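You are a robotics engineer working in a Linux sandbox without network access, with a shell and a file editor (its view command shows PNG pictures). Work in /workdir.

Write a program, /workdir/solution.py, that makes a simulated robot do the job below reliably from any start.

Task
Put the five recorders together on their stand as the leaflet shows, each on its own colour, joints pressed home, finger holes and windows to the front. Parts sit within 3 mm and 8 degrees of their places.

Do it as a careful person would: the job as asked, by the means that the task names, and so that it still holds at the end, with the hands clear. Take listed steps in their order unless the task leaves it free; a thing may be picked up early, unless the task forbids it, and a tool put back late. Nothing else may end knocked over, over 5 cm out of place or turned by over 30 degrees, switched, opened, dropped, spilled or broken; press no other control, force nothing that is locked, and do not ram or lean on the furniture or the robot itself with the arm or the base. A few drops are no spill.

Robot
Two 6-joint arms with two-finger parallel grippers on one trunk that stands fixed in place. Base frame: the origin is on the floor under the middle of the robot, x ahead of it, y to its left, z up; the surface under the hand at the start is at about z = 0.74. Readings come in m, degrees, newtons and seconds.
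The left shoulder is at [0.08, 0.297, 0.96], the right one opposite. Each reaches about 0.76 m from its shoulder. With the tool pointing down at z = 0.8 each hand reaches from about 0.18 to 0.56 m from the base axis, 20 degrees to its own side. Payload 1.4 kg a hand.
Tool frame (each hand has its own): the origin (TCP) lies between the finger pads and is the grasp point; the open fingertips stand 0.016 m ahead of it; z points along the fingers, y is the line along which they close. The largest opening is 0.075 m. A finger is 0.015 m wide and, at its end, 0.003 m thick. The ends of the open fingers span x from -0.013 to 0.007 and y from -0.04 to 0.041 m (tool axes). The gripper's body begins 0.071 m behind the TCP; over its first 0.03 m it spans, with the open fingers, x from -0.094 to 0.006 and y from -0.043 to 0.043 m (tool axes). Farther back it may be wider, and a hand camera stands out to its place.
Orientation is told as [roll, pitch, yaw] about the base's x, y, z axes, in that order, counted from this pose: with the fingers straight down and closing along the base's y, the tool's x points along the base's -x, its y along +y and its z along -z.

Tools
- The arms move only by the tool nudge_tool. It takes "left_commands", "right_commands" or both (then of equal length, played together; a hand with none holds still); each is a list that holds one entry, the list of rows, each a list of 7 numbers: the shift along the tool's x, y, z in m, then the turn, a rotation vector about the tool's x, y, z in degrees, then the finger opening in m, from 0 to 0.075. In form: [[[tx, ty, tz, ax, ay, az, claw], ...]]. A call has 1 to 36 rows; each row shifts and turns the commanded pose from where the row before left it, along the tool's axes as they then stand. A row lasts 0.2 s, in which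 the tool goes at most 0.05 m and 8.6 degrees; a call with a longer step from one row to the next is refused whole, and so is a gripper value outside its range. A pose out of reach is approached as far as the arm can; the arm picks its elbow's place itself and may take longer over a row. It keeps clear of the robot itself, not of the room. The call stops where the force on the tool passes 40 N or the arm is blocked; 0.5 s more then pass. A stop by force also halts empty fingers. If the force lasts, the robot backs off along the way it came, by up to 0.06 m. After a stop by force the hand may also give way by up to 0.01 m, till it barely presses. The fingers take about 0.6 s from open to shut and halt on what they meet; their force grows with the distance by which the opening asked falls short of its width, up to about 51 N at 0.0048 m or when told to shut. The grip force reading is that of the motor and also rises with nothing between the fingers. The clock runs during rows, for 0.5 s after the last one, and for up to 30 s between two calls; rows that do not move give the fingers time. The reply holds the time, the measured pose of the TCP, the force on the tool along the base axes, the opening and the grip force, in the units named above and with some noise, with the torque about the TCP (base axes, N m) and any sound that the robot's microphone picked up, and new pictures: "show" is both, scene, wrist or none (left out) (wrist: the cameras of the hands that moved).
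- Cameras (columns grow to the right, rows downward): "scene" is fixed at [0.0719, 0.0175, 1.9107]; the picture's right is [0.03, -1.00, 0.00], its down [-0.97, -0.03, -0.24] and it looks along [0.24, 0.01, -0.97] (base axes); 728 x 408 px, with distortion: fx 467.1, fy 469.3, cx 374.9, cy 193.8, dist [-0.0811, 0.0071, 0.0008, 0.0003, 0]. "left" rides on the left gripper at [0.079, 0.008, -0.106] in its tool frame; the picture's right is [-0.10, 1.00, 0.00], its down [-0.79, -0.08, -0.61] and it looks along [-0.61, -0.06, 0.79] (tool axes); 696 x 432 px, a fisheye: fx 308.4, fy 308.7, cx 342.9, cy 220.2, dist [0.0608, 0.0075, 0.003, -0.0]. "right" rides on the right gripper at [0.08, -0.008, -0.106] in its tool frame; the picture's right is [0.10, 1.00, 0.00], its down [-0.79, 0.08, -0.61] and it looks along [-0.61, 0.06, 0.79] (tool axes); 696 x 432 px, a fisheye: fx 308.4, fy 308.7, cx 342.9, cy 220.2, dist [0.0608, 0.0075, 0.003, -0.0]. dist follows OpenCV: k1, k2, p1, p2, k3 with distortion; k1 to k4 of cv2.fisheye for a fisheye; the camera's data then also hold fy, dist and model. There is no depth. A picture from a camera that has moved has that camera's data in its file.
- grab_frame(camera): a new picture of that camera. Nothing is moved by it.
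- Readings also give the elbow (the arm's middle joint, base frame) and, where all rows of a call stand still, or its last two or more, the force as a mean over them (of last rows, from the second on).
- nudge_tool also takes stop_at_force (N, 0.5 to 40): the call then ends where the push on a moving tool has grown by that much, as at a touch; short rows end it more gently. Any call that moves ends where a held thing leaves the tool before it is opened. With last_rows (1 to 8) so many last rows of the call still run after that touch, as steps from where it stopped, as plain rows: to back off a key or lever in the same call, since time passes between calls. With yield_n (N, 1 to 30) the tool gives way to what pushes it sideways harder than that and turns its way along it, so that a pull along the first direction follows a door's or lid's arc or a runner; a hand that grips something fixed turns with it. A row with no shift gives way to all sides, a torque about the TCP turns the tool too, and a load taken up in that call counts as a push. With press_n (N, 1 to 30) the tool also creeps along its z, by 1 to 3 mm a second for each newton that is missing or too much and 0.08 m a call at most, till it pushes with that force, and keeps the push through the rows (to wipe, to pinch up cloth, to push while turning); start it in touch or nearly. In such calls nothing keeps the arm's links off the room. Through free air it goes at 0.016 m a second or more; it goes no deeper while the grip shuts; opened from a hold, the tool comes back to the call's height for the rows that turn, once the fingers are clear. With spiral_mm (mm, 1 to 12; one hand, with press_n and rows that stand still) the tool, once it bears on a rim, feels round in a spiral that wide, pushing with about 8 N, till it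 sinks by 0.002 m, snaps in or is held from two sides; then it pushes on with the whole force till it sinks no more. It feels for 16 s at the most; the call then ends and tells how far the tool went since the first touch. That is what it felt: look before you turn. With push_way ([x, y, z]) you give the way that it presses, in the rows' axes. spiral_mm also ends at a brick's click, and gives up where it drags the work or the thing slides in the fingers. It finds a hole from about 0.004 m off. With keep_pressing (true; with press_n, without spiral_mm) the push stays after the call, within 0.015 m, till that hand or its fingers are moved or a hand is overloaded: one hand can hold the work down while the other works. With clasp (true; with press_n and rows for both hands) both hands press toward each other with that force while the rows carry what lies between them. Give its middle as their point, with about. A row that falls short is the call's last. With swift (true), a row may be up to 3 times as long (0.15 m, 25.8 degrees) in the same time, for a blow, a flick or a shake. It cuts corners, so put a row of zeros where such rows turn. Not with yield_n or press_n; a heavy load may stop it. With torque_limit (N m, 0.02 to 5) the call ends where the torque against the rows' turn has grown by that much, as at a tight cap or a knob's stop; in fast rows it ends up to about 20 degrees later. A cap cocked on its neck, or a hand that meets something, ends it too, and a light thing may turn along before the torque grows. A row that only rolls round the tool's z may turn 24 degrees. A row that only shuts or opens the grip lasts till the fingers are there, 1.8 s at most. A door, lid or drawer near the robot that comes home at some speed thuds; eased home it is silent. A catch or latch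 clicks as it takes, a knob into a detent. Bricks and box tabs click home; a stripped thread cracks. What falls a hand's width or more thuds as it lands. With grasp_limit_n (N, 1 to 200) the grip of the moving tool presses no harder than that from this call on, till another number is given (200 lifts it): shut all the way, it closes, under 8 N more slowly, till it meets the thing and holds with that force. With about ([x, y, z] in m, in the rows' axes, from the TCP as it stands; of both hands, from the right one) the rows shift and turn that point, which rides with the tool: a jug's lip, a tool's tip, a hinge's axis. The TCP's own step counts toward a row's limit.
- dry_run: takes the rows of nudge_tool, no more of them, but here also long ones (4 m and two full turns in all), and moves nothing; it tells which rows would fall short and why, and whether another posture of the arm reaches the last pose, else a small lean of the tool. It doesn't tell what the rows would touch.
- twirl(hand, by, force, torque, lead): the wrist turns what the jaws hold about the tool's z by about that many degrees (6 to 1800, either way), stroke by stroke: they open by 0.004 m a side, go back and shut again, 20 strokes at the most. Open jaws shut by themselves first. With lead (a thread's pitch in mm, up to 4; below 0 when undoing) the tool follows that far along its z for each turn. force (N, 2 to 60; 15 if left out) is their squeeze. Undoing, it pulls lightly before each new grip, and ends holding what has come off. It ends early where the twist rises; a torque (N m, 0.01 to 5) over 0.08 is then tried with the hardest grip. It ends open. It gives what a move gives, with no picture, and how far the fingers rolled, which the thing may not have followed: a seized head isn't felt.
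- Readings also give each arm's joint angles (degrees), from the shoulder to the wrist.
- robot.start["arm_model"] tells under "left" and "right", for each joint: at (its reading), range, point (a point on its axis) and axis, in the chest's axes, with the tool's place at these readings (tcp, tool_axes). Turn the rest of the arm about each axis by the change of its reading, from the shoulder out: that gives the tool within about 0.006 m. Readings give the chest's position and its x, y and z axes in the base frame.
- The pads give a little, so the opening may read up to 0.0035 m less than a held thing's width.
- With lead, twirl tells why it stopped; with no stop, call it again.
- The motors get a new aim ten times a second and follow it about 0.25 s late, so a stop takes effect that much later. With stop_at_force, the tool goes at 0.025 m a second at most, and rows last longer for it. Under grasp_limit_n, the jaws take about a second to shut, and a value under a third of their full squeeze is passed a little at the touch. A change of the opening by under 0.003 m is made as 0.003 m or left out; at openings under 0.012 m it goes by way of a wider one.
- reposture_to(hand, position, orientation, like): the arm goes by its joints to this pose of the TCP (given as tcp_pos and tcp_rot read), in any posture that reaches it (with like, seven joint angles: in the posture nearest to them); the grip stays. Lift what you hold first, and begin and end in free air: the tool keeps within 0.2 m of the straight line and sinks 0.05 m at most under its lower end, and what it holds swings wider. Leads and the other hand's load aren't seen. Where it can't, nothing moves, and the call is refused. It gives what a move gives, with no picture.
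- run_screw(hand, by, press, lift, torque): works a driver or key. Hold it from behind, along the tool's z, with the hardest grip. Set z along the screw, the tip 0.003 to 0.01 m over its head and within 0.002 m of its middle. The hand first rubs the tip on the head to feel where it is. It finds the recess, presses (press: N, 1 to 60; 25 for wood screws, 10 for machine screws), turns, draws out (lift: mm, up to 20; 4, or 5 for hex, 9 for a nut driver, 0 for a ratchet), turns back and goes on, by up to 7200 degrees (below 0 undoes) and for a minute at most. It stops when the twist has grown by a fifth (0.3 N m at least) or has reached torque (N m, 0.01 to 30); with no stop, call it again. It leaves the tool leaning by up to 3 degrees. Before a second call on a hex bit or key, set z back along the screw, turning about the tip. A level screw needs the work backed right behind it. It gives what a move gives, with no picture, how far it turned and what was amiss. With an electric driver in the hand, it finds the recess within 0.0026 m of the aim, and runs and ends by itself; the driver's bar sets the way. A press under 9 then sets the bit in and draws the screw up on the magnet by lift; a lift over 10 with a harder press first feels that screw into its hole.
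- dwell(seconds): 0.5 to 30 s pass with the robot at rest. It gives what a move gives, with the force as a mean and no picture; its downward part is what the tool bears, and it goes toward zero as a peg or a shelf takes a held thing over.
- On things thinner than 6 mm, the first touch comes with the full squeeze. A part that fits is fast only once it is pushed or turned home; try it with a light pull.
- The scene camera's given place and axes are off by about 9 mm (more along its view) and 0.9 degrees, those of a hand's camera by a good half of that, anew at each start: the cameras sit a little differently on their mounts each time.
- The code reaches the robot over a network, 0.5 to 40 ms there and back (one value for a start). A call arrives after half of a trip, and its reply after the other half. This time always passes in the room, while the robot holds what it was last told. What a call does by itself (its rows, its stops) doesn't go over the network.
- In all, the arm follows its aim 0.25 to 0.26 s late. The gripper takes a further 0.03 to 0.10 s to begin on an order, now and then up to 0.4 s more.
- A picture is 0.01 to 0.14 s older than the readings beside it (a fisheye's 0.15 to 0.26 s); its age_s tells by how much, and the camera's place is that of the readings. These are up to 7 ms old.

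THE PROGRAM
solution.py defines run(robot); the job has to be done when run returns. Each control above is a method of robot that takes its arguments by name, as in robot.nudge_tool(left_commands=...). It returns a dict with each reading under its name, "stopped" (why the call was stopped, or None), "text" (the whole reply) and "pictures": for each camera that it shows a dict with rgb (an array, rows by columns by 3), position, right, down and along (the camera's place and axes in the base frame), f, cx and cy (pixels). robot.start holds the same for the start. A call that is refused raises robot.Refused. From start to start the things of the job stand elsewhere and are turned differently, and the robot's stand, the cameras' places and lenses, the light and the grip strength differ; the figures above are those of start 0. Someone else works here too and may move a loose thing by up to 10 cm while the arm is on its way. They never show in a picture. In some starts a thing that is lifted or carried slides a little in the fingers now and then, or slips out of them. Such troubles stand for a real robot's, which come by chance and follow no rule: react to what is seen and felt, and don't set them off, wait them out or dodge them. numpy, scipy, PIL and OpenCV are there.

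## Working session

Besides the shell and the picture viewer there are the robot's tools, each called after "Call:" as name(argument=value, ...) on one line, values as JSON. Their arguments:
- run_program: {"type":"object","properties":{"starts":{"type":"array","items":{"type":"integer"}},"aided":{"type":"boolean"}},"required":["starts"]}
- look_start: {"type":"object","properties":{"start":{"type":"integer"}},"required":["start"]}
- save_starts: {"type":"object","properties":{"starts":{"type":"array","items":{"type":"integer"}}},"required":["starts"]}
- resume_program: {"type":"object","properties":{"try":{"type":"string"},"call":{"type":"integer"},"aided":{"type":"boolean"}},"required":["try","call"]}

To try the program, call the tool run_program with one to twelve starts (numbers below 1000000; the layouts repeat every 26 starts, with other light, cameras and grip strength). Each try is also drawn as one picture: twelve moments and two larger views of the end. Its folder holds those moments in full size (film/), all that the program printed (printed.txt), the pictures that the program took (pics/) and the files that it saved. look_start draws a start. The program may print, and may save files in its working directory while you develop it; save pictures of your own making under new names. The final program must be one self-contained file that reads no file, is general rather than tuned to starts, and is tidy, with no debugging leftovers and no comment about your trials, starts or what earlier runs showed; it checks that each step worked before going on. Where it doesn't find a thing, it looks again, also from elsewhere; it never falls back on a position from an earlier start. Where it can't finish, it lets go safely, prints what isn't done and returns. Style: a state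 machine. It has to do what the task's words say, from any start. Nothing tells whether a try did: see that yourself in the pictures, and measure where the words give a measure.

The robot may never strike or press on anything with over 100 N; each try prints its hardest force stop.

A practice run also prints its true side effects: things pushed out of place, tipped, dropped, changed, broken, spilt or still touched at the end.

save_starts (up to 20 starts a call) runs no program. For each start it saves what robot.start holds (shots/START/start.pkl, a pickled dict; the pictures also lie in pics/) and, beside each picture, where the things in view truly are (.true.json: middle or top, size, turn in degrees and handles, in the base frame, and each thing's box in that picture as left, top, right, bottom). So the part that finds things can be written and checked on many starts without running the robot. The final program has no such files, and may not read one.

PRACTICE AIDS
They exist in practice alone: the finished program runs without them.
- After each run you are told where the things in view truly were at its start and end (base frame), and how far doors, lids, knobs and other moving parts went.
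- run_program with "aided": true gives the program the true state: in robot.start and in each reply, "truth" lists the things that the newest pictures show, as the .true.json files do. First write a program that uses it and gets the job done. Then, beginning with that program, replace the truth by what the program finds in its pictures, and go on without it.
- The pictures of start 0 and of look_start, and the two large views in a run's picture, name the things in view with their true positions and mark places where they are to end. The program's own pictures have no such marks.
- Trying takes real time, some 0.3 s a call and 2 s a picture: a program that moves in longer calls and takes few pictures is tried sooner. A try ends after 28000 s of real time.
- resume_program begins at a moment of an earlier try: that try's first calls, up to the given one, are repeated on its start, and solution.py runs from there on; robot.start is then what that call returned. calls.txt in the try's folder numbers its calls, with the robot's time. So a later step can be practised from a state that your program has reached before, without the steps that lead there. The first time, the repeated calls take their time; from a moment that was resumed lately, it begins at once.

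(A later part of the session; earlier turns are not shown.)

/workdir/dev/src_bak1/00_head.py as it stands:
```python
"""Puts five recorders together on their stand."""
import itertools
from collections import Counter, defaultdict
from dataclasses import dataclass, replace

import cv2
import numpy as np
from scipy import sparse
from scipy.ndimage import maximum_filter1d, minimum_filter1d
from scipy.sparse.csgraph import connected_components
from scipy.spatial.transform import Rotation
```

```bash
cd /workdir && wc -l src/*.py && cat src/00_head.py src/10_geometry.py src/15_parts.py src/20_arm.py src/25_rig.py
```

```text
    13 src/00_head.py
   162 src/10_geometry.py
   139 src/15_parts.py
   170 src/20_arm.py
   136 src/25_rig.py
    71 src/30_view.py
   116 src/35_calibration.py
   177 src/40_fitting.py
    81 src/45_search.py
   294 src/50_scene.py
   126 src/55_room.py
   202 src/60_plan.py
    68 src/70_pilot.py
   375 src/80_job.py
  2130 total
"""Puts five recorders together on their stand."""
import itertools
from collections import Counter, defaultdict
from contextlib import suppress
from dataclasses import dataclass, replace

import cv2
import numpy as np
from scipy import sparse
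from scipy.ndimage import gaussian_filter1d, maximum_filter1d, minimum_filter1d
from scipy.sparse.csgraph import connected_components
from scipy.spatial.distance import cdist
from scipy.spatial.transform import Rotation


# ------------------------------------------------------------------ geometry

X, Y, Z = np.eye(3)
DEG = np.pi / 180
TABLE = 0.74
DICE = np.random.default_rng(0)


def unit(v):
    return v / (np.linalg.norm(v, axis=-1, keepdims=True) + 1e-12)


def wrap(angle):
    return (angle + np.pi) % (2 * np.pi) - np.pi


def shortfall(value, least, plenty):
    """A cost that grows from 0 at plenty to 1 at the least, and is infinite below that."""
    return np.where(value >= least, np.minimum((value - plenty) / (plenty - least), 0) ** 2, np.inf)


def turn(axis, angle):
    """Rotation matrices about the x, y or z axis (0, 1, 2)."""
    cos, sin = np.cos(angle), np.sin(angle)
    i, j = (axis + 1) % 3, (axis + 2) % 3
    out = np.zeros(np.shape(angle) + (3, 3))
    out[..., axis, axis] = 1
    out[..., i, i] = out[..., j, j] = cos
    out[..., i, j], out[..., j, i] = -sin, sin
    return out


def frame(position=(0, 0, 0), rotation=np.eye(3)):
    """Poses as 4 x 4 matrices."""
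    out = np.zeros(np.broadcast_shapes(np.shape(position)[:-1], np.shape(rotation)[:-2]) + (4, 4))
    out[..., :3, :3], out[..., :3, 3], out[..., 3, 3] = rotation, position, 1
    return out


def twist(six):
    """The pose made of a shift and a rotation vector."""
    six = np.asarray(six, float)
    return frame(six[..., :3], Rotation.from_rotvec(six[..., 3:]).as_matrix())


def untwist(pose):
    return np.concatenate([pose[..., :3, 3], Rotation.from_matrix(pose[..., :3, :3]).as_rotvec()], -1)


def inverse(pose):
    back = np.swapaxes(pose[..., :3, :3], -1, -2)
    return frame(-(back @ pose[..., :3, 3:])[..., 0], back)


def carry(pose, points):
    """Points given in a pose's axes, told in the axes that the pose is told in."""
    points = np.asarray(points, float)
    if points.ndim == 1:
        return pose[..., :3, :3] @ points + pose[..., :3, 3]
    return points @ np.swapaxes(pose[..., :3, :3], -1, -2) + pose[..., None, :3, 3]


def about(point, angle):
    """The motion that turns about the upright line through a point."""
    return frame(point, turn(2, angle)) @ frame(-point)


def yaw(pose):
    return np.arctan2(pose[1, 0], pose[0, 0])


def distance(a, b):
    """How far one pose is shifted and turned from another."""
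    return np.linalg.norm(untwist(inverse(a) @ b).reshape(2, 3), axis=1)


def hand_axes(heading, lean, roll=0.0):
    """Tool axes for fingers that lean from straight down towards a heading."""
    return turn(2, heading) @ turn(1, np.pi - lean) @ turn(2, roll)


class Solid:
    """A box, widened by a radius round its z axis: so also a cylinder."""

    def __init__(self, pose, half, radius=0.0):
        self.pose, self.half, self.radius = pose, np.asarray(half), radius
        self.extent = np.abs(pose[:3, :3]) @ (self.half + [radius, radius, 0])

    def near(self, points, margin):
        (x, y, z), reach = self.pose[:3, 3], self.extent + margin
        return ((np.abs(points[..., 0] - x) < reach[0]) & (np.abs(points[..., 1] - y) < reach[1])
                & (np.abs(points[..., 2] - z) < reach[2]))

    def distance(self, points):
        x, y, z = np.moveaxis(np.abs((points - self.pose[:3, 3]) @ self.pose[:3, :3]) - self.half, -1, 0)
        flat = np.where((x > 0) & (y > 0), np.hypot(x, y), np.maximum(x, y)) - self.radius
        return np.where((flat > 0) & (z > 0), np.hypot(flat, z), np.maximum(flat, z))


# ---------------------------------------------------------------- kinematics

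LINKS = np.array([[0, 0, 0], [0.02, 0, 0], [0, 0, 0.264], [-0.06, 0, 0.245],
                  [0, 0, 0.0737], [0, 0, 0], [0.0439, 0, 0.1665]])
JOINT_AXES = (2, 1, 1, 1, 0, 2)
JOINT_LOW = np.array([-148, -88, 16, -88, -88, -118]) * DEG
JOINT_HIGH = np.array([148, 118, 175, 88, 88, 118]) * DEG
STIFFNESS = np.array([80.0, 80, 80, 10, 10, 10])            # N m / rad


def chain(angles):
    """Joint origins, joint axes and the tool's pose, in the axes of the arm's base."""
    rotation, point = np.eye(3), np.zeros(np.shape(angles)[:-1] + (3,))
    origins, axes = [], []
    for joint, axis in enumerate(JOINT_AXES):
        point = point + rotation @ LINKS[joint]
        rotation = rotation @ turn(axis, angles[..., joint])
        origins.append(point)
        axes.append(rotation[..., axis])
    return np.stack(origins, -2), np.stack(axes, -2), frame(point + rotation @ LINKS[6], rotation)


def joint_angles(tool):
    """The angles that give a tool pose in the axes of the arm's base; nan where out of reach."""
    wrist = carry(tool, -LINKS[6])
    swing = np.arctan2(wrist[..., 1], wrist[..., 0])
    local = turn(2, -swing) @ tool[..., :3, :3]
    pitch = np.arctan2(local[..., 0, 2], local[..., 2, 2]) % (2 * np.pi)
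    out = np.hypot(wrist[..., 0], wrist[..., 1]) - LINKS[1, 0] - LINKS[4, 2] * np.sin(pitch)
    up = wrist[..., 2] - LINKS[4, 2] * np.cos(pitch)
    upper, fore = LINKS[2, 2], np.linalg.norm(LINKS[3])
    with np.errstate(invalid="ignore"):
        bend = np.arccos((out ** 2 + up ** 2 - upper ** 2 - fore ** 2) / (2 * upper * fore))
    shoulder = np.arctan2(out, up) - np.arctan2(fore * np.sin(bend), upper + fore * np.cos(bend))
    elbow = bend + np.arctan2(-LINKS[3, 0], LINKS[3, 2])
    return np.stack([swing, shoulder, elbow, pitch - shoulder - elbow,
                     np.arcsin(np.clip(-local[..., 1, 2], -1, 1)),
                     np.arctan2(local[..., 1, 0], local[..., 1, 1])], -1)


def joint_margin(angles):
    """How far the nearest joint is from its limit; negative where out of reach."""
    return np.nan_to_num(np.minimum(angles - JOINT_LOW, JOINT_HIGH - angles), nan=-1.0).min(-1)


def outreach(angles):
    """How far the wrist is ahead of the first joint's axis."""
    return (chain(angles)[0][..., 4, :] * turn(2, angles[..., 0])[..., 0]).sum(-1)


def weight_torque(angles):
    """The torque of the arm's own weight about each joint."""
    origins, axes, tool = chain(angles)
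    at, ahead = np.moveaxis(origins, -2, 0), tool[..., :3, 2]
    masses = [(1.47, (at[1] + at[2]) / 2), (0.98, (at[2] + at[3]) / 2), (0.47, 0.3 * at[3] + 0.7 * at[4]),
              (0.40, at[4] + 0.02 * ahead), (0.70, at[4] + 0.075 * ahead)]
    torque = np.zeros(np.shape(angles))
    for link, (mass, middle) in enumerate(masses, 2):
        moment = np.cross(middle[..., None, :] - origins, -9.81 * mass * Z)
        torque[..., :link] += (moment * axes).sum(-1)[..., :link]
    return torque


# --------------------------------------------------------------------- parts

COLOURS = ("red", "cream", "brown", "blue", "green")
KINDS = ("seat", "foot", "body", "head")
SMALL = ("red", "green")
SMALL_SCALE = (0.766, 0.875)                                      # in length and in girth
OWN, IVORY, WOOD, DARK = range(4)

# Height and radius in mm, and the paint of the stretch that follows.
PROFILES = {
    "seat": [(0, 24.2, OWN), (0, 3.8, WOOD), (40.5, 3.8, WOOD), (42.3, 3.2, WOOD), (43, 1, WOOD)],
    "foot": [(0, 6, OWN), (0, 15.9, IVORY), (3.5, 15.8, OWN), (10, 13.2, OWN), (20, 10.6, OWN), (30, 9.7, OWN),
             (35, 9.8, OWN), (42, 11, OWN), (50, 12.8, OWN), (56, 13.25, OWN), (62, 12.55, OWN), (66, 11.8, OWN),
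             (66, 7.7, DARK)],
    "body": [(0, 5, WOOD), (0, 7.5, WOOD), (13.5, 7.5, OWN), (13.5, 9.7, OWN), (141.5, 11.5, OWN),
             (141.5, 8.75, WOOD), (159, 8.75, WOOD), (159, 6, DARK)],
    "head": [(0, 9, OWN), (0, 13.7, OWN), (5.3, 15.3, IVORY), (11.3, 15.3, OWN), (26, 12.2, OWN), (81, 12.75, OWN),
             (86, 15.15, IVORY), (89.8, 15.2, OWN), (98, 14.5, OWN), (105, 13.4, OWN), (112, 12, OWN),
             (122, 9.7, OWN), (122, 4.5, OWN)]}
BEAK = [(90, -16), (98, -14.5), (105, -6.5), (112, 0.3), (122, 4.5)]      # height, and where the cut-away back lies

# Holes and windows: height in mm, angle from the front in degrees, half height and half width in mm.
MARKS = {
    "seat": [],
    "foot": [(45.3, -15, 1.5, 1.5), (45.3, 15, 1.5, 1.5)],
    "body": [(28.4, 0, 2, 2), (48.2, 0, 2.8, 2.8), (66.3, 0, 2.1, 2.1), (85.3, 0, 2.6, 2.6), (103.3, 0, 2.6, 2.6),
             (121.5, 0, 2.3, 2.3), (130, 180, 2.3, 2.3)],
    "head": [(77, 0, 2.3, 4.7)]}
RECESS = (0.0003, 0.009)                                          # how deep a window lies, and how long its shadow is
NESTS = {"seat": 0, "foot": 52.5, "body": 141.5, "head": 0}       # height at which the next part's lower end sits
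AROUND = np.arange(48) * np.pi / 24


class Shape:
    """A turned shape: the origin is at its lower end, z points up it and x to its front."""

    def __init__(self, kind, small):
        long, wide = np.multiply(SMALL_SCALE if small else (1, 1), 0.001)
        self.heights, self.radii, paints = np.transpose(PROFILES[kind]) * [[long], [wide], [1]]
        if kind == "seat":
            self.radii *= 0.001 / wide
        self.length, self.radius, self.nest = self.heights[-1], self.radii[1:].max(), NESTS[kind] * long
        self.marks = np.reshape(MARKS[kind], (-1, 4)) * [long, DEG, wide, wide]
        self.beak = np.transpose(BEAK if kind == "head" else [(0, -99)]) * [[long], [wide]]
        self.paints = np.r_[DARK, paints[:-1], DARK].astype(int)
        x = np.maximum(np.outer(self.radii, np.cos(AROUND)), np.interp(self.heights, *self.beak)[:, None])
        half = np.sqrt(np.abs(self.radii[:, None] ** 2 - x ** 2))
        self.rings = np.stack([x, np.clip(np.outer(self.radii, np.sin(AROUND)), -half, half),
                               self.heights[:, None] + 0 * x], -1)
        self.rounds = np.roll(self.rings, -1, 1) - np.roll(self.rings, 1, 1)
        self.slopes = np.diff(self.rings, axis=0)
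        self.normals = unit(np.cross(self.rounds[1:] + self.rounds[:-1], self.slopes))
        bends = np.cross(unit(self.slopes[1:, 0]), unit(self.slopes[:-1, 0]))[:, 1]
        self.corners = np.r_[1, bends, 1] > 0.6

    def radius_at(self, height):
        return np.interp(height, self.heights[1:-1], self.radii[1:-1], left=0, right=0)

    def holds(self, points):
        x, y, z = np.moveaxis(points, -1, 0)
        return (np.hypot(x, y) < self.radius_at(z) - 0.0002) & (x > np.interp(z, *self.beak) + 0.0002)

    def outline(self, eye):
        """Points on the edges that an eye sees, their outward normals, and the paint just inside each."""
        facing = (self.normals * (eye - self.rings[:-1])).sum(-1)
        shown = facing > 0
        band, spoke = np.nonzero((shown != np.roll(shown, -1, 1)) & (self.slopes[..., 2] > 0))
        counts = np.ceil(self.slopes[band, 0, 2] / 0.004).astype(int)
        share = np.concatenate([(np.arange(n) + 0.5) / n for n in counts] + [[]])[:, None]
        band, spoke = np.repeat(band, counts), np.repeat(spoke, counts)
        beside = (spoke + 1) % len(AROUND)
        mix = (facing[band, spoke] / (facing[band, spoke] - facing[band, beside]))[:, None]
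        slope = self.slopes[band, spoke] * (1 - mix) + self.slopes[band, beside] * mix
        flanks = self.rings[band, spoke] * (1 - mix) + self.rings[band, beside] * mix + share * slope
        slope = np.where(shown[band, spoke, None], slope, -slope)

        shown = np.vstack([shown[:1], shown, shown[-1:]])
        below, above = self.paints[:-1, None], self.paints[1:, None]
        edge = np.where(self.corners[:, None], shown[:-1] | shown[1:], shown[:-1] & shown[1:] & (below != above))
        ring, spoke = np.nonzero(edge & (np.arange(len(AROUND)) % 2 == 0) & (np.abs(self.rounds).sum(-1) > 0.001))
        lower = (shown[:-1] & (~shown[1:] | (below <= above)))[ring, spoke]
        rounds = np.where(lower[:, None], -1, 1) * self.rounds[ring, spoke]

        points, along = np.vstack([flanks, self.rings[ring, spoke]]), np.vstack([slope, rounds])
        paints = self.paints[np.r_[band + 1, ring + 1 - lower]]
        sight = unit(eye - points)
        normals = np.cross(unit(along), sight)
        hidden = self.holds(points + np.geomspace(0.002, 0.06, 9)[:, None, None] * sight).any(0)
        keep = ~hidden & (np.linalg.norm(normals, axis=1) > 0.35)
        return points[keep], unit(normals[keep]), paints[keep]


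@dataclass(eq=False)
class Part:
    """A piece of a recorder, or its seat on the stand."""
    colour: str
    kind: str
    shape: Shape
    place: np.ndarray = None          # its pose; while it is held, in the tool's axes
    holder: "Arm" = None
    faced: bool = False               # whether it is known where its holes or window are
    sure: bool = False                # whether they have been seen squarely since it was last put down
    joined: bool = False              # whether it has been pressed home on the part below
    doubt: np.ndarray = 0.0           # till it is faced: what has spoken against each side being its front

    def __str__(self):
        return f"{self.colour} {self.kind}"

    @property
    def pose(self):
        return self.holder.tool @ self.place if self.holder else self.place

    def pose_in(self, view):
        return view.tools[self.holder] @ self.place if self.holder else self.place

    def point(self, share):
        """The point of its axis at this share of its length."""
        return carry(self.pose, share * self.shape.length * Z)

    @property
    def upright(self):
        return self.pose[2, 2] > 0.9

    @property
    def solid(self):
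        radius = self.shape.radius_at(0.01) if self.kind == "seat" else self.shape.radius
        return Solid(self.pose @ frame(self.shape.length / 2 * Z), self.shape.length / 2 * Z, radius)

    @property
    def bottom(self):
        return carry(self.pose, self.shape.rings)[..., 2].min()


STAND_SIZE = np.array([0.09, 0.38, 0.0243])
BOARD_SIZE = np.array([0.184, 0.124, 0.016])
BOARD_PEG = 0.028
SEATS = np.outer(np.arange(-2, 3), 0.074 * Y)                     # in the stand's axes


# ---------------------------------------------------------------------- arms

FLEX = np.array([0.04, 0.053, 0.038, 0.21, 0.3, 0.25]) * DEG      # per N m, between motor and link
BACKLASH = np.array([0.17, 0.08, 0.05, 0.06, 0.11, 0.06]) * DEG
FRICTION = np.array([0.45, 0.65, 1.05, 1.05, 0.9, 0.9]) * DEG     # lead at which a joint slides
FRICTION_BY_LOAD = np.array([0, 0.1, 0, 0.2, 0, 0]) * DEG         # per N m
ROW_SHIFT, ROW_TURN, ROWS = 0.045, 8 * DEG, 36
< truncated lines 340-348 >
... 6)]
    finger = np.array([(x, radius, z, radius) for z, back, radius, count in ribs
                       for x in np.linspace(back + 0.8 * radius, 0.0065 - 0.6 * radius, count)])
    rails = [(x, y, -0.089, 0.021) for x in (-0.079, -0.044, -0.009) for y in (-0.033, -0.011, 0.011, 0.033)]
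    motor = [(-0.044, 0, z, 0.036) for z in (-0.125, -0.15, -0.175, -0.195)]
    camera = [(x, 0, -0.118, 0.011) for x in (0, 0.02, 0.04, 0.06)] + [(0.083, 0, -0.115, 0.025)]
    return [(finger, 1), (finger * [1, -1, 1, 1], -1), (np.array(rails), 0), (np.array(motor), 0),
            (np.array(camera), 0)]


HAND = np.vstack([balls for balls, _ in hand_model()])
HAND_SIDE = np.concatenate([[side] * len(balls) for balls, side in hand_model()])
LIMB_STEPS = np.linspace(0, 1, 6)[:, None]
ARM_RADII = np.concatenate([HAND[:, 3], [0.042] * 3, [0.052] * 6, [0.045] * 6])
ARM_GROUPS = np.repeat(np.arange(8), [len(balls) for balls, _ in hand_model()] + [3, 6, 6])


class Arm:
    """One arm: where it truly is, as far as calibration tells, and what it was last told."""

    def __init__(self, side, start):
        self.side, self.sign = side, 1 if side == "left" else -1
        self.shoulder = np.array([0.06, 0.3 * self.sign, 0.96])
        self.base = frame(self.shoulder)
        self.offset, self.flex, self.backlash = np.zeros(6), FLEX, BACKLASH
        self.aim = self.plain_angles(start["arm_model"][side]["at"])
        self.command, self.opening = chain(self.aim)[2], start[side + "_grip_width"]
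        self.adrift = True                                        # whether the robot's command may differ from ours
        self.trail = []                                           # the corners of its last route, backwards
        self.extra_lead = np.zeros((2, 6))                        # learnt, for falling and rising angles
        picture = start["pictures"][side]
        axes = Rotation.from_matrix(np.column_stack([picture[k] for k in ("right", "down", "along")]))
        self.mount = inverse(self.pose(self.aim)) @ frame(picture["position"], axes.as_matrix())
        self.lens = np.array([picture["f"], picture["fy"], picture["cx"], picture["cy"], *picture["dist"][:3]])
        self.gains = np.ones(3, np.float32)
        self.read(start)

    def plain_angles(self, degrees):
        angles = np.array(degrees)[[0, 1, 3, 4, 5, 6]] * DEG - [0, 0, 0, 0, np.pi / 2, 0]
        return angles * [-self.sign, 1, 1, 1, -self.sign, -self.sign]

    def read(self, reply):
        """Takes in a reply; the tool's and the elbow's places sharpen the rounded joint readings."""
        rough = self.plain_angles(reply[self.side + "_joint angles"])
        origins, axes, tool = chain(rough)
        rates = np.vstack([np.cross(axes, tool[:3, 3] - origins).T,
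                           np.cross(axes, origins[2] - origins).T * [1, 1, 0, 0, 0, 0], 0.2 * np.eye(6)])
        gaps = np.r_[reply[self.side + "_tcp_pos"] - self.shoulder - tool[:3, 3],
                     reply[self.side + "_elbow"] - self.shoulder - origins[2], np.zeros(6)]
        self.reading = rough + np.linalg.lstsq(rates, gaps, rcond=None)[0]
        self.width = reply[self.side + "_grip_width"]

    @property
    def torque(self):
        return STIFFNESS * (self.aim - self.reading) - weight_torque(self.reading)

    def link_shift(self, torque):
        """How far the links stand from what the motors read."""
        return self.offset - self.flex * torque - self.backlash * np.tanh(torque / 0.1)

    @property
    def angles(self):
        return self.reading + self.link_shift(self.torque)

    @property
    def tool(self):
        return self.pose(self.angles)

    def pose(self, angles):
        return self.base @ chain(angles)[2]

    def solve(self, tool):
        return joint_angles(inverse(self.base) @ tool)

    def posture(self, x, y, z, heading, lean, roll):
        """The angles for a pose told for the left arm, in m and degrees; mirrored for the right one."""
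        return self.solve(frame((x, y * self.sign, z), hand_axes(*DEG * np.array([heading * self.sign, lean, roll * self.sign]))))

    def strain(self, angles):
        """A cost for postures near a joint's limit or a dead point; infinite for those that won't do."""
        return (shortfall(joint_margin(angles - self.offset), 4 * DEG, 20 * DEG) + shortfall(outreach(angles), 0.06, 0.15)
                + shortfall(angles[..., 2] - max(self.offset[2], 0), 22 * DEG, 60 * DEG))

    def rates(self, angles, point):
        """How fast a point that rides with the tool moves with each joint (3 x 6)."""
        origins, axes, _ = chain(angles)
        return np.swapaxes(np.cross(axes @ self.base[:3, :3].T, point[..., None, :] - carry(self.base, origins)), -1, -2)

    def landing(self, tip, height):
        """Where a point of the tool comes to a height if only the shoulder turns, and how each joint shifts that."""
        point = carry(self.tool, tip)
        rates = self.rates(self.angles, point)
        way = rates[:, 1] / rates[2, 1]
        return point + way * (height - point[2]), rates - np.outer(way, rates[2])

    def levelled(self, angles, tip, height):
        """These angles, with the shoulder turned so that a point of the tool is at a height."""
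        point = carry(self.pose(angles), tip)
        return angles + np.eye(6)[1] * (height - point[2]) / self.rates(angles, point)[2, 1]

    def balls(self, angles, opening):
        """Middles of the balls that enclose hand and arm."""
        origins, axes, tool = chain(angles)
        at = np.moveaxis(origins[..., None, :], -3, 0)
        hand = carry(tool, HAND[:, :3] + np.outer(HAND_SIDE, Y) * opening / 2)
        limbs = [at[3], (at[3] + at[4]) / 2 - 0.01 * axes[..., 4:5, :], at[4] - 0.066 * axes[..., 4:5, :],
                 at[2] + (at[3] - at[2]) * LIMB_STEPS * 0.85, at[1] + (at[2] - at[1]) * LIMB_STEPS]
        return carry(self.base, np.concatenate([hand] + limbs, -2))

    def lead(self, angles, way):
        """How far the aim must run ahead for each joint to slide (way = 1 or -1) or to rest (between)."""
        friction = FRICTION + FRICTION_BY_LOAD * np.abs(weight_torque(angles))
        return self.extra_lead.mean(0) + way * (friction + np.diff(self.extra_lead, axis=0)[0] / 2)

    def aim_at(self, angles, lead):
        return angles - self.link_shift(STIFFNESS * lead - weight_torque(angles)) + lead

    def aims_along(self, path):
        """Aims that draw the joints along a path in spite of their friction."""
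        at, aims = self.angles, []
        middle = self.lead(at, 0)
        way = np.clip((self.aim - self.reading - middle) / (self.lead(at, 1) - middle), -0.7, 0.7)
        for angles in path:
            moves = np.abs(angles - at) > 0.06 * DEG
            way, at = np.where(moves, np.sign(angles - at), way), np.where(moves, angles, at)
            aims.append(self.aim_at(at, self.lead(at, way)))
        return aims

    def aim_to_push(self, angles, force):
        """The aim at which the tool stays where it is and exerts a force."""
        torque = force @ self.rates(angles, self.pose(angles)[..., :3, 3])
        return self.aim_at(angles, self.lead(angles, 0) + torque / STIFFNESS)

    def learn_lead(self, last_stretch):
        """Learns from the lead that is left after a free move."""
        way = np.sign(last_stretch)
        surprise = np.clip(self.aim - self.reading - self.lead(self.angles, way), -0.6 * DEG, 0.6 * DEG)
        self.extra_lead[(way > 0) * 1, np.arange(6)] += 0.25 * surprise * (np.abs(last_stretch) > 2 * DEG)

    def stations(self, aims):
        """These aims, with as many put in between as make each step fit in a row."""
        stations = [self.aim]
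        for aim in aims:
            count = int((distance(chain(stations[-1])[2], chain(aim)[2]) / [ROW_SHIFT, ROW_TURN]).max()) + 1
            stations += list(np.linspace(stations[-1], aim, count + 1)[1:])
        return stations[1:]

    def row_to(self, aim):
        """The row for nudge_tool that moves the command on to an aim, rounded as the robot rounds it."""
        step = untwist(inverse(self.command) @ chain(aim)[2])
        shift, turned = step[:3].round(4), (step[3:] / DEG).round(2)
        self.aim, self.command = aim, self.command @ twist([*shift, *turned * DEG])
        return [*shift.tolist(), *turned.tolist(), float(self.opening)]


class Hitch(Exception):
    """A step did not go as planned."""


class Baulk(Hitch):
    """The robot has held back, to keep clear of itself."""


class Rig:
    """Both arms and the link to the robot."""

    def __init__(self, robot):
        self.robot = robot
        self.arms = [Arm("left", robot.start), Arm("right", robot.start)]
        self.heard = ""

    def other(self, arm):
        return self.arms[arm is self.arms[0]]

    def drive(self, aims, show="none"):
        """Plays a list of aims for each arm given, together; returns the last reply."""
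        stations = {arm: arm.stations(way) for arm, way in aims.items()}
        length = max(map(len, stations.values()))
        for first in range(0, length, ROWS):
            numbers = range(first, min(first + ROWS, length))
            commands = {arm.side + "_commands": [[arm.row_to(way[min(n, len(way) - 1)]) for n in numbers]]
                        for arm, way in stations.items()}
            reply = self.robot.nudge_tool(**commands, show=show if numbers.stop == length else "none")
            self.read(reply)
            baulk = next((f"{key}: {reply[key]}" for key in reply if "out of reach" in key or "would meet" in key), None)
            if reply["stopped"] or baulk:
                for arm in self.arms:
                    self.anchor(arm)
                raise Hitch(reply["stopped"]) if reply["stopped"] else Baulk(baulk)
        return reply

    def read(self, reply):
        self.heard += str(reply.get("heard", ""))
        for arm in self.arms:
            arm.read(reply)

    def anchor(self, arm):
        """Sets the command to a known pose, after the robot has changed it by itself."""
        arm.aim = np.clip(arm.reading, JOINT_LOW + DEG, JOINT_HIGH - DEG)
        tool, down = chain(arm.aim)[2], hand_axes(0.0, 0.0)
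        position = (arm.shoulder + tool[:3, 3]).round(4)
        angles = Rotation.from_matrix(tool[:3, :3] @ down.T).as_euler("xyz", degrees=True).round(1)
        arm.command = frame(position - arm.shoulder, Rotation.from_euler("xyz", angles, degrees=True).as_matrix() @ down)
        arm.adrift = True
        with suppress(self.robot.Refused):
            self.read(self.robot.reposture_to(hand=arm.side, position=position.tolist(), orientation=angles.tolist()))
            arm.adrift = False

    def glide(self, routes):
        """Moves arms through free air by way of the given joint angles, easing in and out."""
        aims, last_stretch = {}, {}
        for arm, route in routes.items():
            corners = np.array([arm.angles, *route])
            arm.trail = corners[-2::-1]
            fine = np.vstack([np.linspace(a, b, 20) for a, b in zip(corners, corners[1:])])
            tools = arm.pose(fine)
            steps = np.linalg.norm(untwist(inverse(tools[:-1]) @ tools[1:]).reshape(-1, 2, 3), axis=2)
            clock = np.r_[0, np.cumsum((steps / [ROW_SHIFT, ROW_TURN]).max(1) + 1e-9)]
            count = int(clock[-1] * 1.05) + 3
            pace = np.minimum(np.minimum(np.arange(1, count + 1), np.arange(count, 0, -1)), 3)
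            ticks = np.cumsum(pace) / pace.sum() * clock[-1]
            path = list(np.column_stack([np.interp(ticks, clock, joint) for joint in fine.T]))
            aims[arm], last_stretch[arm] = arm.aims_along(path + path[-1:] * 2), corners[-1] - corners[-2]
        self.drive(aims)
        for arm in routes:
            arm.learn_lead(last_stretch[arm])
            if arm.adrift:
                self.anchor(arm)

    def slide(self, arm, tool, pace=0.012, urge=0.0):
        """Moves the tool in a straight line, by so much a row and easing out; returns what the joints fall short by."""
        step = untwist(inverse(arm.tool) @ tool)
        count = int(max(np.linalg.norm(step[:3]) / pace, np.linalg.norm(step[3:]) / (4 * DEG))) + 2
        ticks = np.cumsum(np.minimum(np.arange(count, 0, -1), 3))
        path = arm.solve(arm.tool @ twist(np.outer(ticks / ticks[-1], step)))
        self.follow(arm, path + urge)
        return path[-1] - arm.angles

    def close_in(self, arm, tool):
        """Advances the fingers to a pose in stages, each making up for what the joints have fallen short by."""
        urge = np.zeros(6)
        for back in (0.024, 0, 0, 0):
            if distance(arm.tool, tool)[0] > 0.002:
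                short = self.slide(arm, tool @ frame(-back * Z), 0.008, urge)
                urge += np.clip(short - np.clip(short / 2, -0.15 * DEG, 0.15 * DEG), -0.7 * DEG, 0.7 * DEG)
        if distance(arm.tool, tool)[0] > 0.007:
            raise Hitch("the hand doesn't get there")

    def follow(self, arm, path):
        """Moves through joint angles, one set a row, and lets the arm settle."""
        if joint_margin(path - arm.offset).min() < 1.5 * DEG:
            raise Hitch("out of reach")
        self.drive({arm: arm.aims_along([*path, path[-1], path[-1]])})

    def trim(self, arm, tip, goal):
        """Steers with the wrist till the shoulder alone would bring a point of the tool down on a goal.

        A joint that is eased on sticks and then jumps, so each try takes a run-up from above.
        """
        urge = np.zeros(6)
        for _ in range(10):
            spot, rates = arm.landing(tip, goal[2])
            if np.linalg.norm(goal - spot) < 0.0007:
                return
            change = np.r_[0, 0, 0, np.clip(np.linalg.solve(rates[:2, 3:5], (goal - spot)[:2]), -3 * DEG, 3 * DEG), 0]
            moves = np.linalg.norm(rates * change, axis=0) > 0.00035
            wanted = arm.angles + change * moves
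            if not 0.004 < carry(arm.pose(wanted), tip)[2] - goal[2] < 0.012:
                wanted = arm.levelled(wanted, tip, goal[2] + HOVER)
            run_up = np.outer([1.5, 1.5, 0.9, 0.35, 0], np.sign(arm.rates(wanted, spot)[2]) * DEG)
            self.follow(arm, wanted + (urge + run_up) * moves)
            urge += 0.5 * (wanted - arm.angles) * moves

    def push(self, arm, tool, force, rows=3):
        """Builds up or eases a force with the tool at a pose."""
        aim = arm.aim_to_push(arm.solve(tool), force)
        if joint_margin(aim) < 0:
            raise Hitch("can't push from here")
        self.drive({arm: [*np.linspace(arm.aim, aim, rows + 1)[1:], aim]})

    def jaws(self, arm, opening):
        arm.opening = opening
        with suppress(Baulk):
            self.drive({arm: [arm.aim] * 2})

    def look(self, *arms):
        """A view from the camera of each of these arms."""
        pictures = self.drive({arm: [arm.aim] for arm in arms}, show="wrist")["pictures"]
        return [View(pictures[arm.side]["rgb"], arm, self.arms) for arm in arms]
```

```bash
cd /workdir && cat src/30_view.py src/35_calibration.py
```

```text
# --------------------------------------------------------------------- views

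def fisheye(points, lens):
    """Pixels of points given in the camera's axes."""
    off = np.hypot(points[..., 0], points[..., 1]) + 1e-12
    angle = np.arctan2(off, points[..., 2])
    square = angle * angle
    scale = angle * (1 + square * (lens[..., 4] + square * (lens[..., 5] + square * lens[..., 6]))) / off
    return points[..., :2] * scale[..., None] * lens[..., :2] + lens[..., 2:4]


def sight_lines(pixels, lens):
    flat = (pixels - lens[..., 2:4]) / lens[..., :2]
    angle = bent = np.linalg.norm(flat, axis=-1)
    for _ in range(10):
        angle = bent / (1 + angle ** 2 * (lens[..., 4] + angle ** 2 * (lens[..., 5] + angle ** 2 * lens[..., 6])))
    return np.concatenate([unit(flat) * np.sin(angle)[..., None], np.cos(angle)[..., None]], -1)


def sample(image, pixels):
    """An image's values between its pixels."""
    flat = pixels.astype(np.float32).reshape(-1, 2)
    padded = np.vstack([flat, np.zeros((1024 - len(flat) % 1024, 2), np.float32)]).reshape(-1, 1024, 2)
    values = cv2.remap(image, padded, None, cv2.INTER_LINEAR, borderMode=cv2.BORDER_REPLICATE)
    return values.reshape((-1,) + image.shape[2:])[:len(flat)].reshape(pixels.shape[:-1] + image.shape[2:])


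class View:
    """A hand camera's picture, with where the camera was and what the robot itself hid from it."""

    def __init__(self, rgb, arm, arms):
        self.rgb, self.arm = rgb, arm
        self.black = np.percentile(cv2.blur(rgb, (5, 5))[::4, ::4], 3, axis=(0, 1))
        self.states = {each: (each.reading, each.torque, each.width) for each in arms}
        self.place()

    def place(self, pose=None):
        angles = {arm: reading + arm.link_shift(torque) for arm, (reading, torque, _) in self.states.items()}
        self.tools = {arm: arm.pose(angles[arm]) for arm in angles}
        self.pose = self.tools[self.arm] @ self.arm.mount if pose is None else pose
        self.eye, self.lens = self.pose[:3, 3], self.arm.lens
        self.free = np.zeros(self.rgb.shape[:2], np.float32)      # how far each pixel sees past the robot
        cv2.circle(self.free, self.lens[2:4].astype(int).tolist(), int(1.1 * self.lens[0]), 9.0, -1)
        rim = turn(2, np.arange(8) * np.pi / 4)[..., 0]
        covers = []
        for arm, (_, _, width) in self.states.items():
            middles = carry(inverse(self.pose), arm.balls(angles[arm], width))
            across = unit(np.cross(middles, X))
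            edges = middles[:, None] + (ARM_RADII + 0.0015)[:, None, None] * (
                rim[:, :1] * across[:, None] + rim[:, 1:2] * np.cross(unit(middles), across)[:, None])
            ahead = (unit(middles)[:, 2] > 0.1) & ((ARM_GROUPS < 4) | (arm is not self.arm))
            for group in np.unique(ARM_GROUPS[ahead]):
                own = ahead & (ARM_GROUPS == group)
                hull = cv2.convexHull(fisheye(edges[own], self.lens).round().astype(np.int32).reshape(-1, 2))
                covers.append((np.linalg.norm(middles[own], axis=1).min() - 0.01, hull))
        for depth, hull in sorted(covers, key=lambda cover: -cover[0]):
            cv2.fillConvexPoly(self.free, hull, float(depth))
        self.free[:3] = self.free[-3:] = self.free[:, :3] = self.free[:, -3:] = 0

    def pixels(self, points):
        return fisheye((points - self.eye) @ self.pose[:3, :3], self.lens)

    def sees(self, points, pixels=None):
        pixels = self.pixels(points) if pixels is None else pixels
        return sample(self.free, pixels.round()) > np.linalg.norm(points - self.eye, axis=-1)

    def colours(self, pixels):
        """Colours at these pixels, without the camera's cast."""
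        return sample(self.rgb, pixels) * self.arm.gains


# --------------------------------------------------------------- calibration

def match_features(views):
    """Spots seen in three views or more, as arrays of view number, spot number and pixel."""
    sift = cv2.SIFT_create(1200, contrastThreshold=0.012)
    pixels, looks = [], []
    for view in views:
        grey = cv2.cvtColor(view.rgb, cv2.COLOR_RGB2GRAY)
        mask = cv2.erode((view.free > 5).astype(np.uint8), np.ones((15, 15)))
        spots, look = sift.detectAndCompute(grey, mask)
        look = look if spots else np.zeros((0, 128))
        pixels.append(np.reshape([spot.pt for spot in spots], (-1, 2)) - 0.25)
        looks.append(np.sqrt(look / look.sum(1, keepdims=True)))
    first = np.cumsum([0] + [len(each) for each in pixels])
    apart = np.array([[np.linalg.norm(a.eye - b.eye) + 0.25 * np.linalg.norm(a.pose[:3, 2] - b.pose[:3, 2])
                       for b in views] for a in views])
    links = [np.zeros((0, 2), int)]
    for i, j in sorted({(min(i, j), max(i, j)) for i, row in enumerate(apart) for j in np.argsort(row)[1:13]}):
        if min(len(looks[i]), len(looks[j])) < 20:
            continue
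        unlike = 1 - looks[i] @ looks[j].T
        best, two = unlike.argmin(1), np.partition(unlike, 1, axis=1)
        here = np.flatnonzero((two[:, 0] < 0.55 * two[:, 1]) & (unlike.argmin(0)[best] == np.arange(len(best))))
        if len(here) < 18:
            continue
        a, b = sight_lines(pixels[i][here], views[i].lens), sight_lines(pixels[j][best[here]], views[j].lens)
        agree = cv2.findEssentialMat(a[:, :2] / a[:, 2:], b[:, :2] / b[:, 2:], np.eye(3), cv2.RANSAC, 0.999, 0.004)[1]
        if agree is not None and agree.sum() >= 16:
            links.append(np.column_stack([first[i] + here, first[j] + best[here]])[agree.ravel() > 0])
    links = np.vstack(links)
    graph = sparse.coo_matrix((np.ones(len(links)), links.T), shape=(first[-1], first[-1]))
    spot = connected_components(graph, directed=False)[1]
    seen_in = np.repeat(np.arange(len(views)), np.diff(first))
    counts = sparse.coo_matrix((np.ones(len(spot)), (spot, seen_in))).toarray()
    keep = ((counts.sum(1) >= 3) & (counts.max(1) == 1))[spot]
    return seen_in[keep], np.unique(spot[keep], return_inverse=True)[1], np.vstack(pixels)[keep]


def blocks(values, columns, count):
    """A sparse matrix with one block in each row of blocks."""
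    return sparse.bsr_matrix((values, columns, np.arange(len(columns) + 1)),
                             shape=(values.shape[1] * len(columns), values.shape[2] * count)).tocsr()


def sums(values, index):
    out = np.zeros((index.max() + 1,) + values.shape[1:])
    np.add.at(out, index, values)
    return out


def bundle_adjust(cameras, spread, seen_in, spot, pixels):
    """The values, of zero mean and a known spread, for which cameras(values) best explain the matched spots."""
    values = np.zeros(len(spread))
    poses, lenses = cameras(values)
    lines = (poses[seen_in, :3, :3] @ sight_lines(pixels, lenses[seen_in])[..., None])
    across = 1.001 * np.eye(3) - lines * lines.transpose(0, 2, 1)
    points = np.linalg.solve(sums(across, spot), sums(across @ (poses[seen_in, :3, 3:] + 0.7 * lines), spot))[..., 0]
    for step in range(22):
        poses, lenses = cameras(values)
        if step % 4 == 0:
            moved = [cameras(values + nudge) for nudge in 1e-6 * np.eye(len(values))]
            by_value = np.array([np.hstack([untwist(inverse(poses) @ pose), lens - lenses]).ravel()
                                 for pose, lens in moved]).T / 1e-6
        back, lens = inverse(poses)[seen_in], lenses[seen_in]
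        local = (back[:, :3, :3] @ points[spot, :, None])[..., 0] + back[:, :3, 3]
        shown = fisheye(local, lens)
        miss = np.linalg.norm(shown - pixels, axis=1)
        weight = 2.5 / np.hypot(1, miss / max(0.6, 30 * 0.6 ** step))[:, None, None]
        by_local = weight * np.stack([fisheye(local + n, lens) - shown for n in 1e-6 * np.eye(3)], -1) / 1e-6
        by_lens = weight * np.stack([fisheye(local, lens + n) - shown for n in np.eye(7)], -1)
        by_point = by_local @ back[:, :3, :3]
        by_camera = blocks(np.concatenate([-by_local, np.cross(by_local, local[:, None]), by_lens], 2),
                           seen_in, len(poses))
        away = points - poses[:, :3, 3].mean(0)
        away /= (away ** 2).sum(1, keepdims=True)
        damping = 1e-6 * np.eye(3) + max(0.003, 30 * 0.4 ** step) * away[:, :, None] * away[:, None]
        slack = blocks(np.linalg.inv(sums(by_point.transpose(0, 2, 1) @ by_point, spot) + damping),
                       np.arange(len(points)), len(points))
        by_point, gaps = blocks(by_point, spot, len(points)), ((shown - pixels) * weight[:, 0]).ravel()
        tie, pull = by_camera.T @ by_point, by_point.T @ gaps
        normal = by_value.T @ (by_camera.T @ by_camera - tie @ slack @ tie.T).toarray() @ by_value
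        change = -np.linalg.solve(normal + np.diag(spread ** -2.0),
                                  by_value.T @ (by_camera.T @ gaps - tie @ (slack @ pull)) + values / spread ** 2)
        points = points - (slack @ (pull + tie.T @ (by_value @ change))).reshape(-1, 3)
        values = values + change
    return values, points[sums(miss, spot) < 0.8 * np.bincount(spot)], np.median(miss)


def calibrate(arms, views):
    """Finds how arms and cameras truly stand from what they saw; returns points in the room."""
    side = np.array([arms.index(view.arm) for view in views])
    readings, torques = (np.array([view.states[view.arm][k] for view in views]) for k in (0, 1))
    given = [(arm.base, arm.offset, arm.mount, arm.flex, arm.backlash, arm.lens) for arm in arms]
    arm_spread = np.r_[[0.004] * 3, [0.01] * 3, [0.04] * 6, [0.006] * 3, [0.01] * 3, 0.3 * FLEX, 0.4 * BACKLASH,
                       [4.0] * 4, 0.01, 0.002, 0.001]

    def cameras(values):
        poses, slips = np.zeros((len(views), 4, 4)), values[2 * len(arm_spread):].reshape(-1, 6)
        for k, (arm, (base, offset, mount, flex, backlash, lens)) in enumerate(zip(arms, given)):
            own = np.split(values[k * len(arm_spread):][:len(arm_spread)], [6, 12, 18, 24, 30])
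            arm.base, arm.offset, arm.mount = base @ twist(own[0]), offset + own[1], mount @ twist(own[2])
            arm.flex, arm.backlash, arm.lens = flex + own[3], backlash + own[4], lens + own[5]
            poses[side == k] = arm.pose((readings + arm.link_shift(torques) + slips)[side == k]) @ arm.mount
        return poses, np.array([arm.lens for arm in arms])[side]

    matches = match_features(views)
    if len(matches[0]) < 300:
        raise Hitch("the pictures have too little in common")
    values, points, miss = bundle_adjust(cameras, np.r_[arm_spread, arm_spread, [0.05 * DEG] * readings.size], *matches)
    for view, pose in zip(views, cameras(values * (miss < 1))[0]):
        view.place(pose)
    if not miss < 1:
        raise Hitch("the pictures don't agree")
    return points
```

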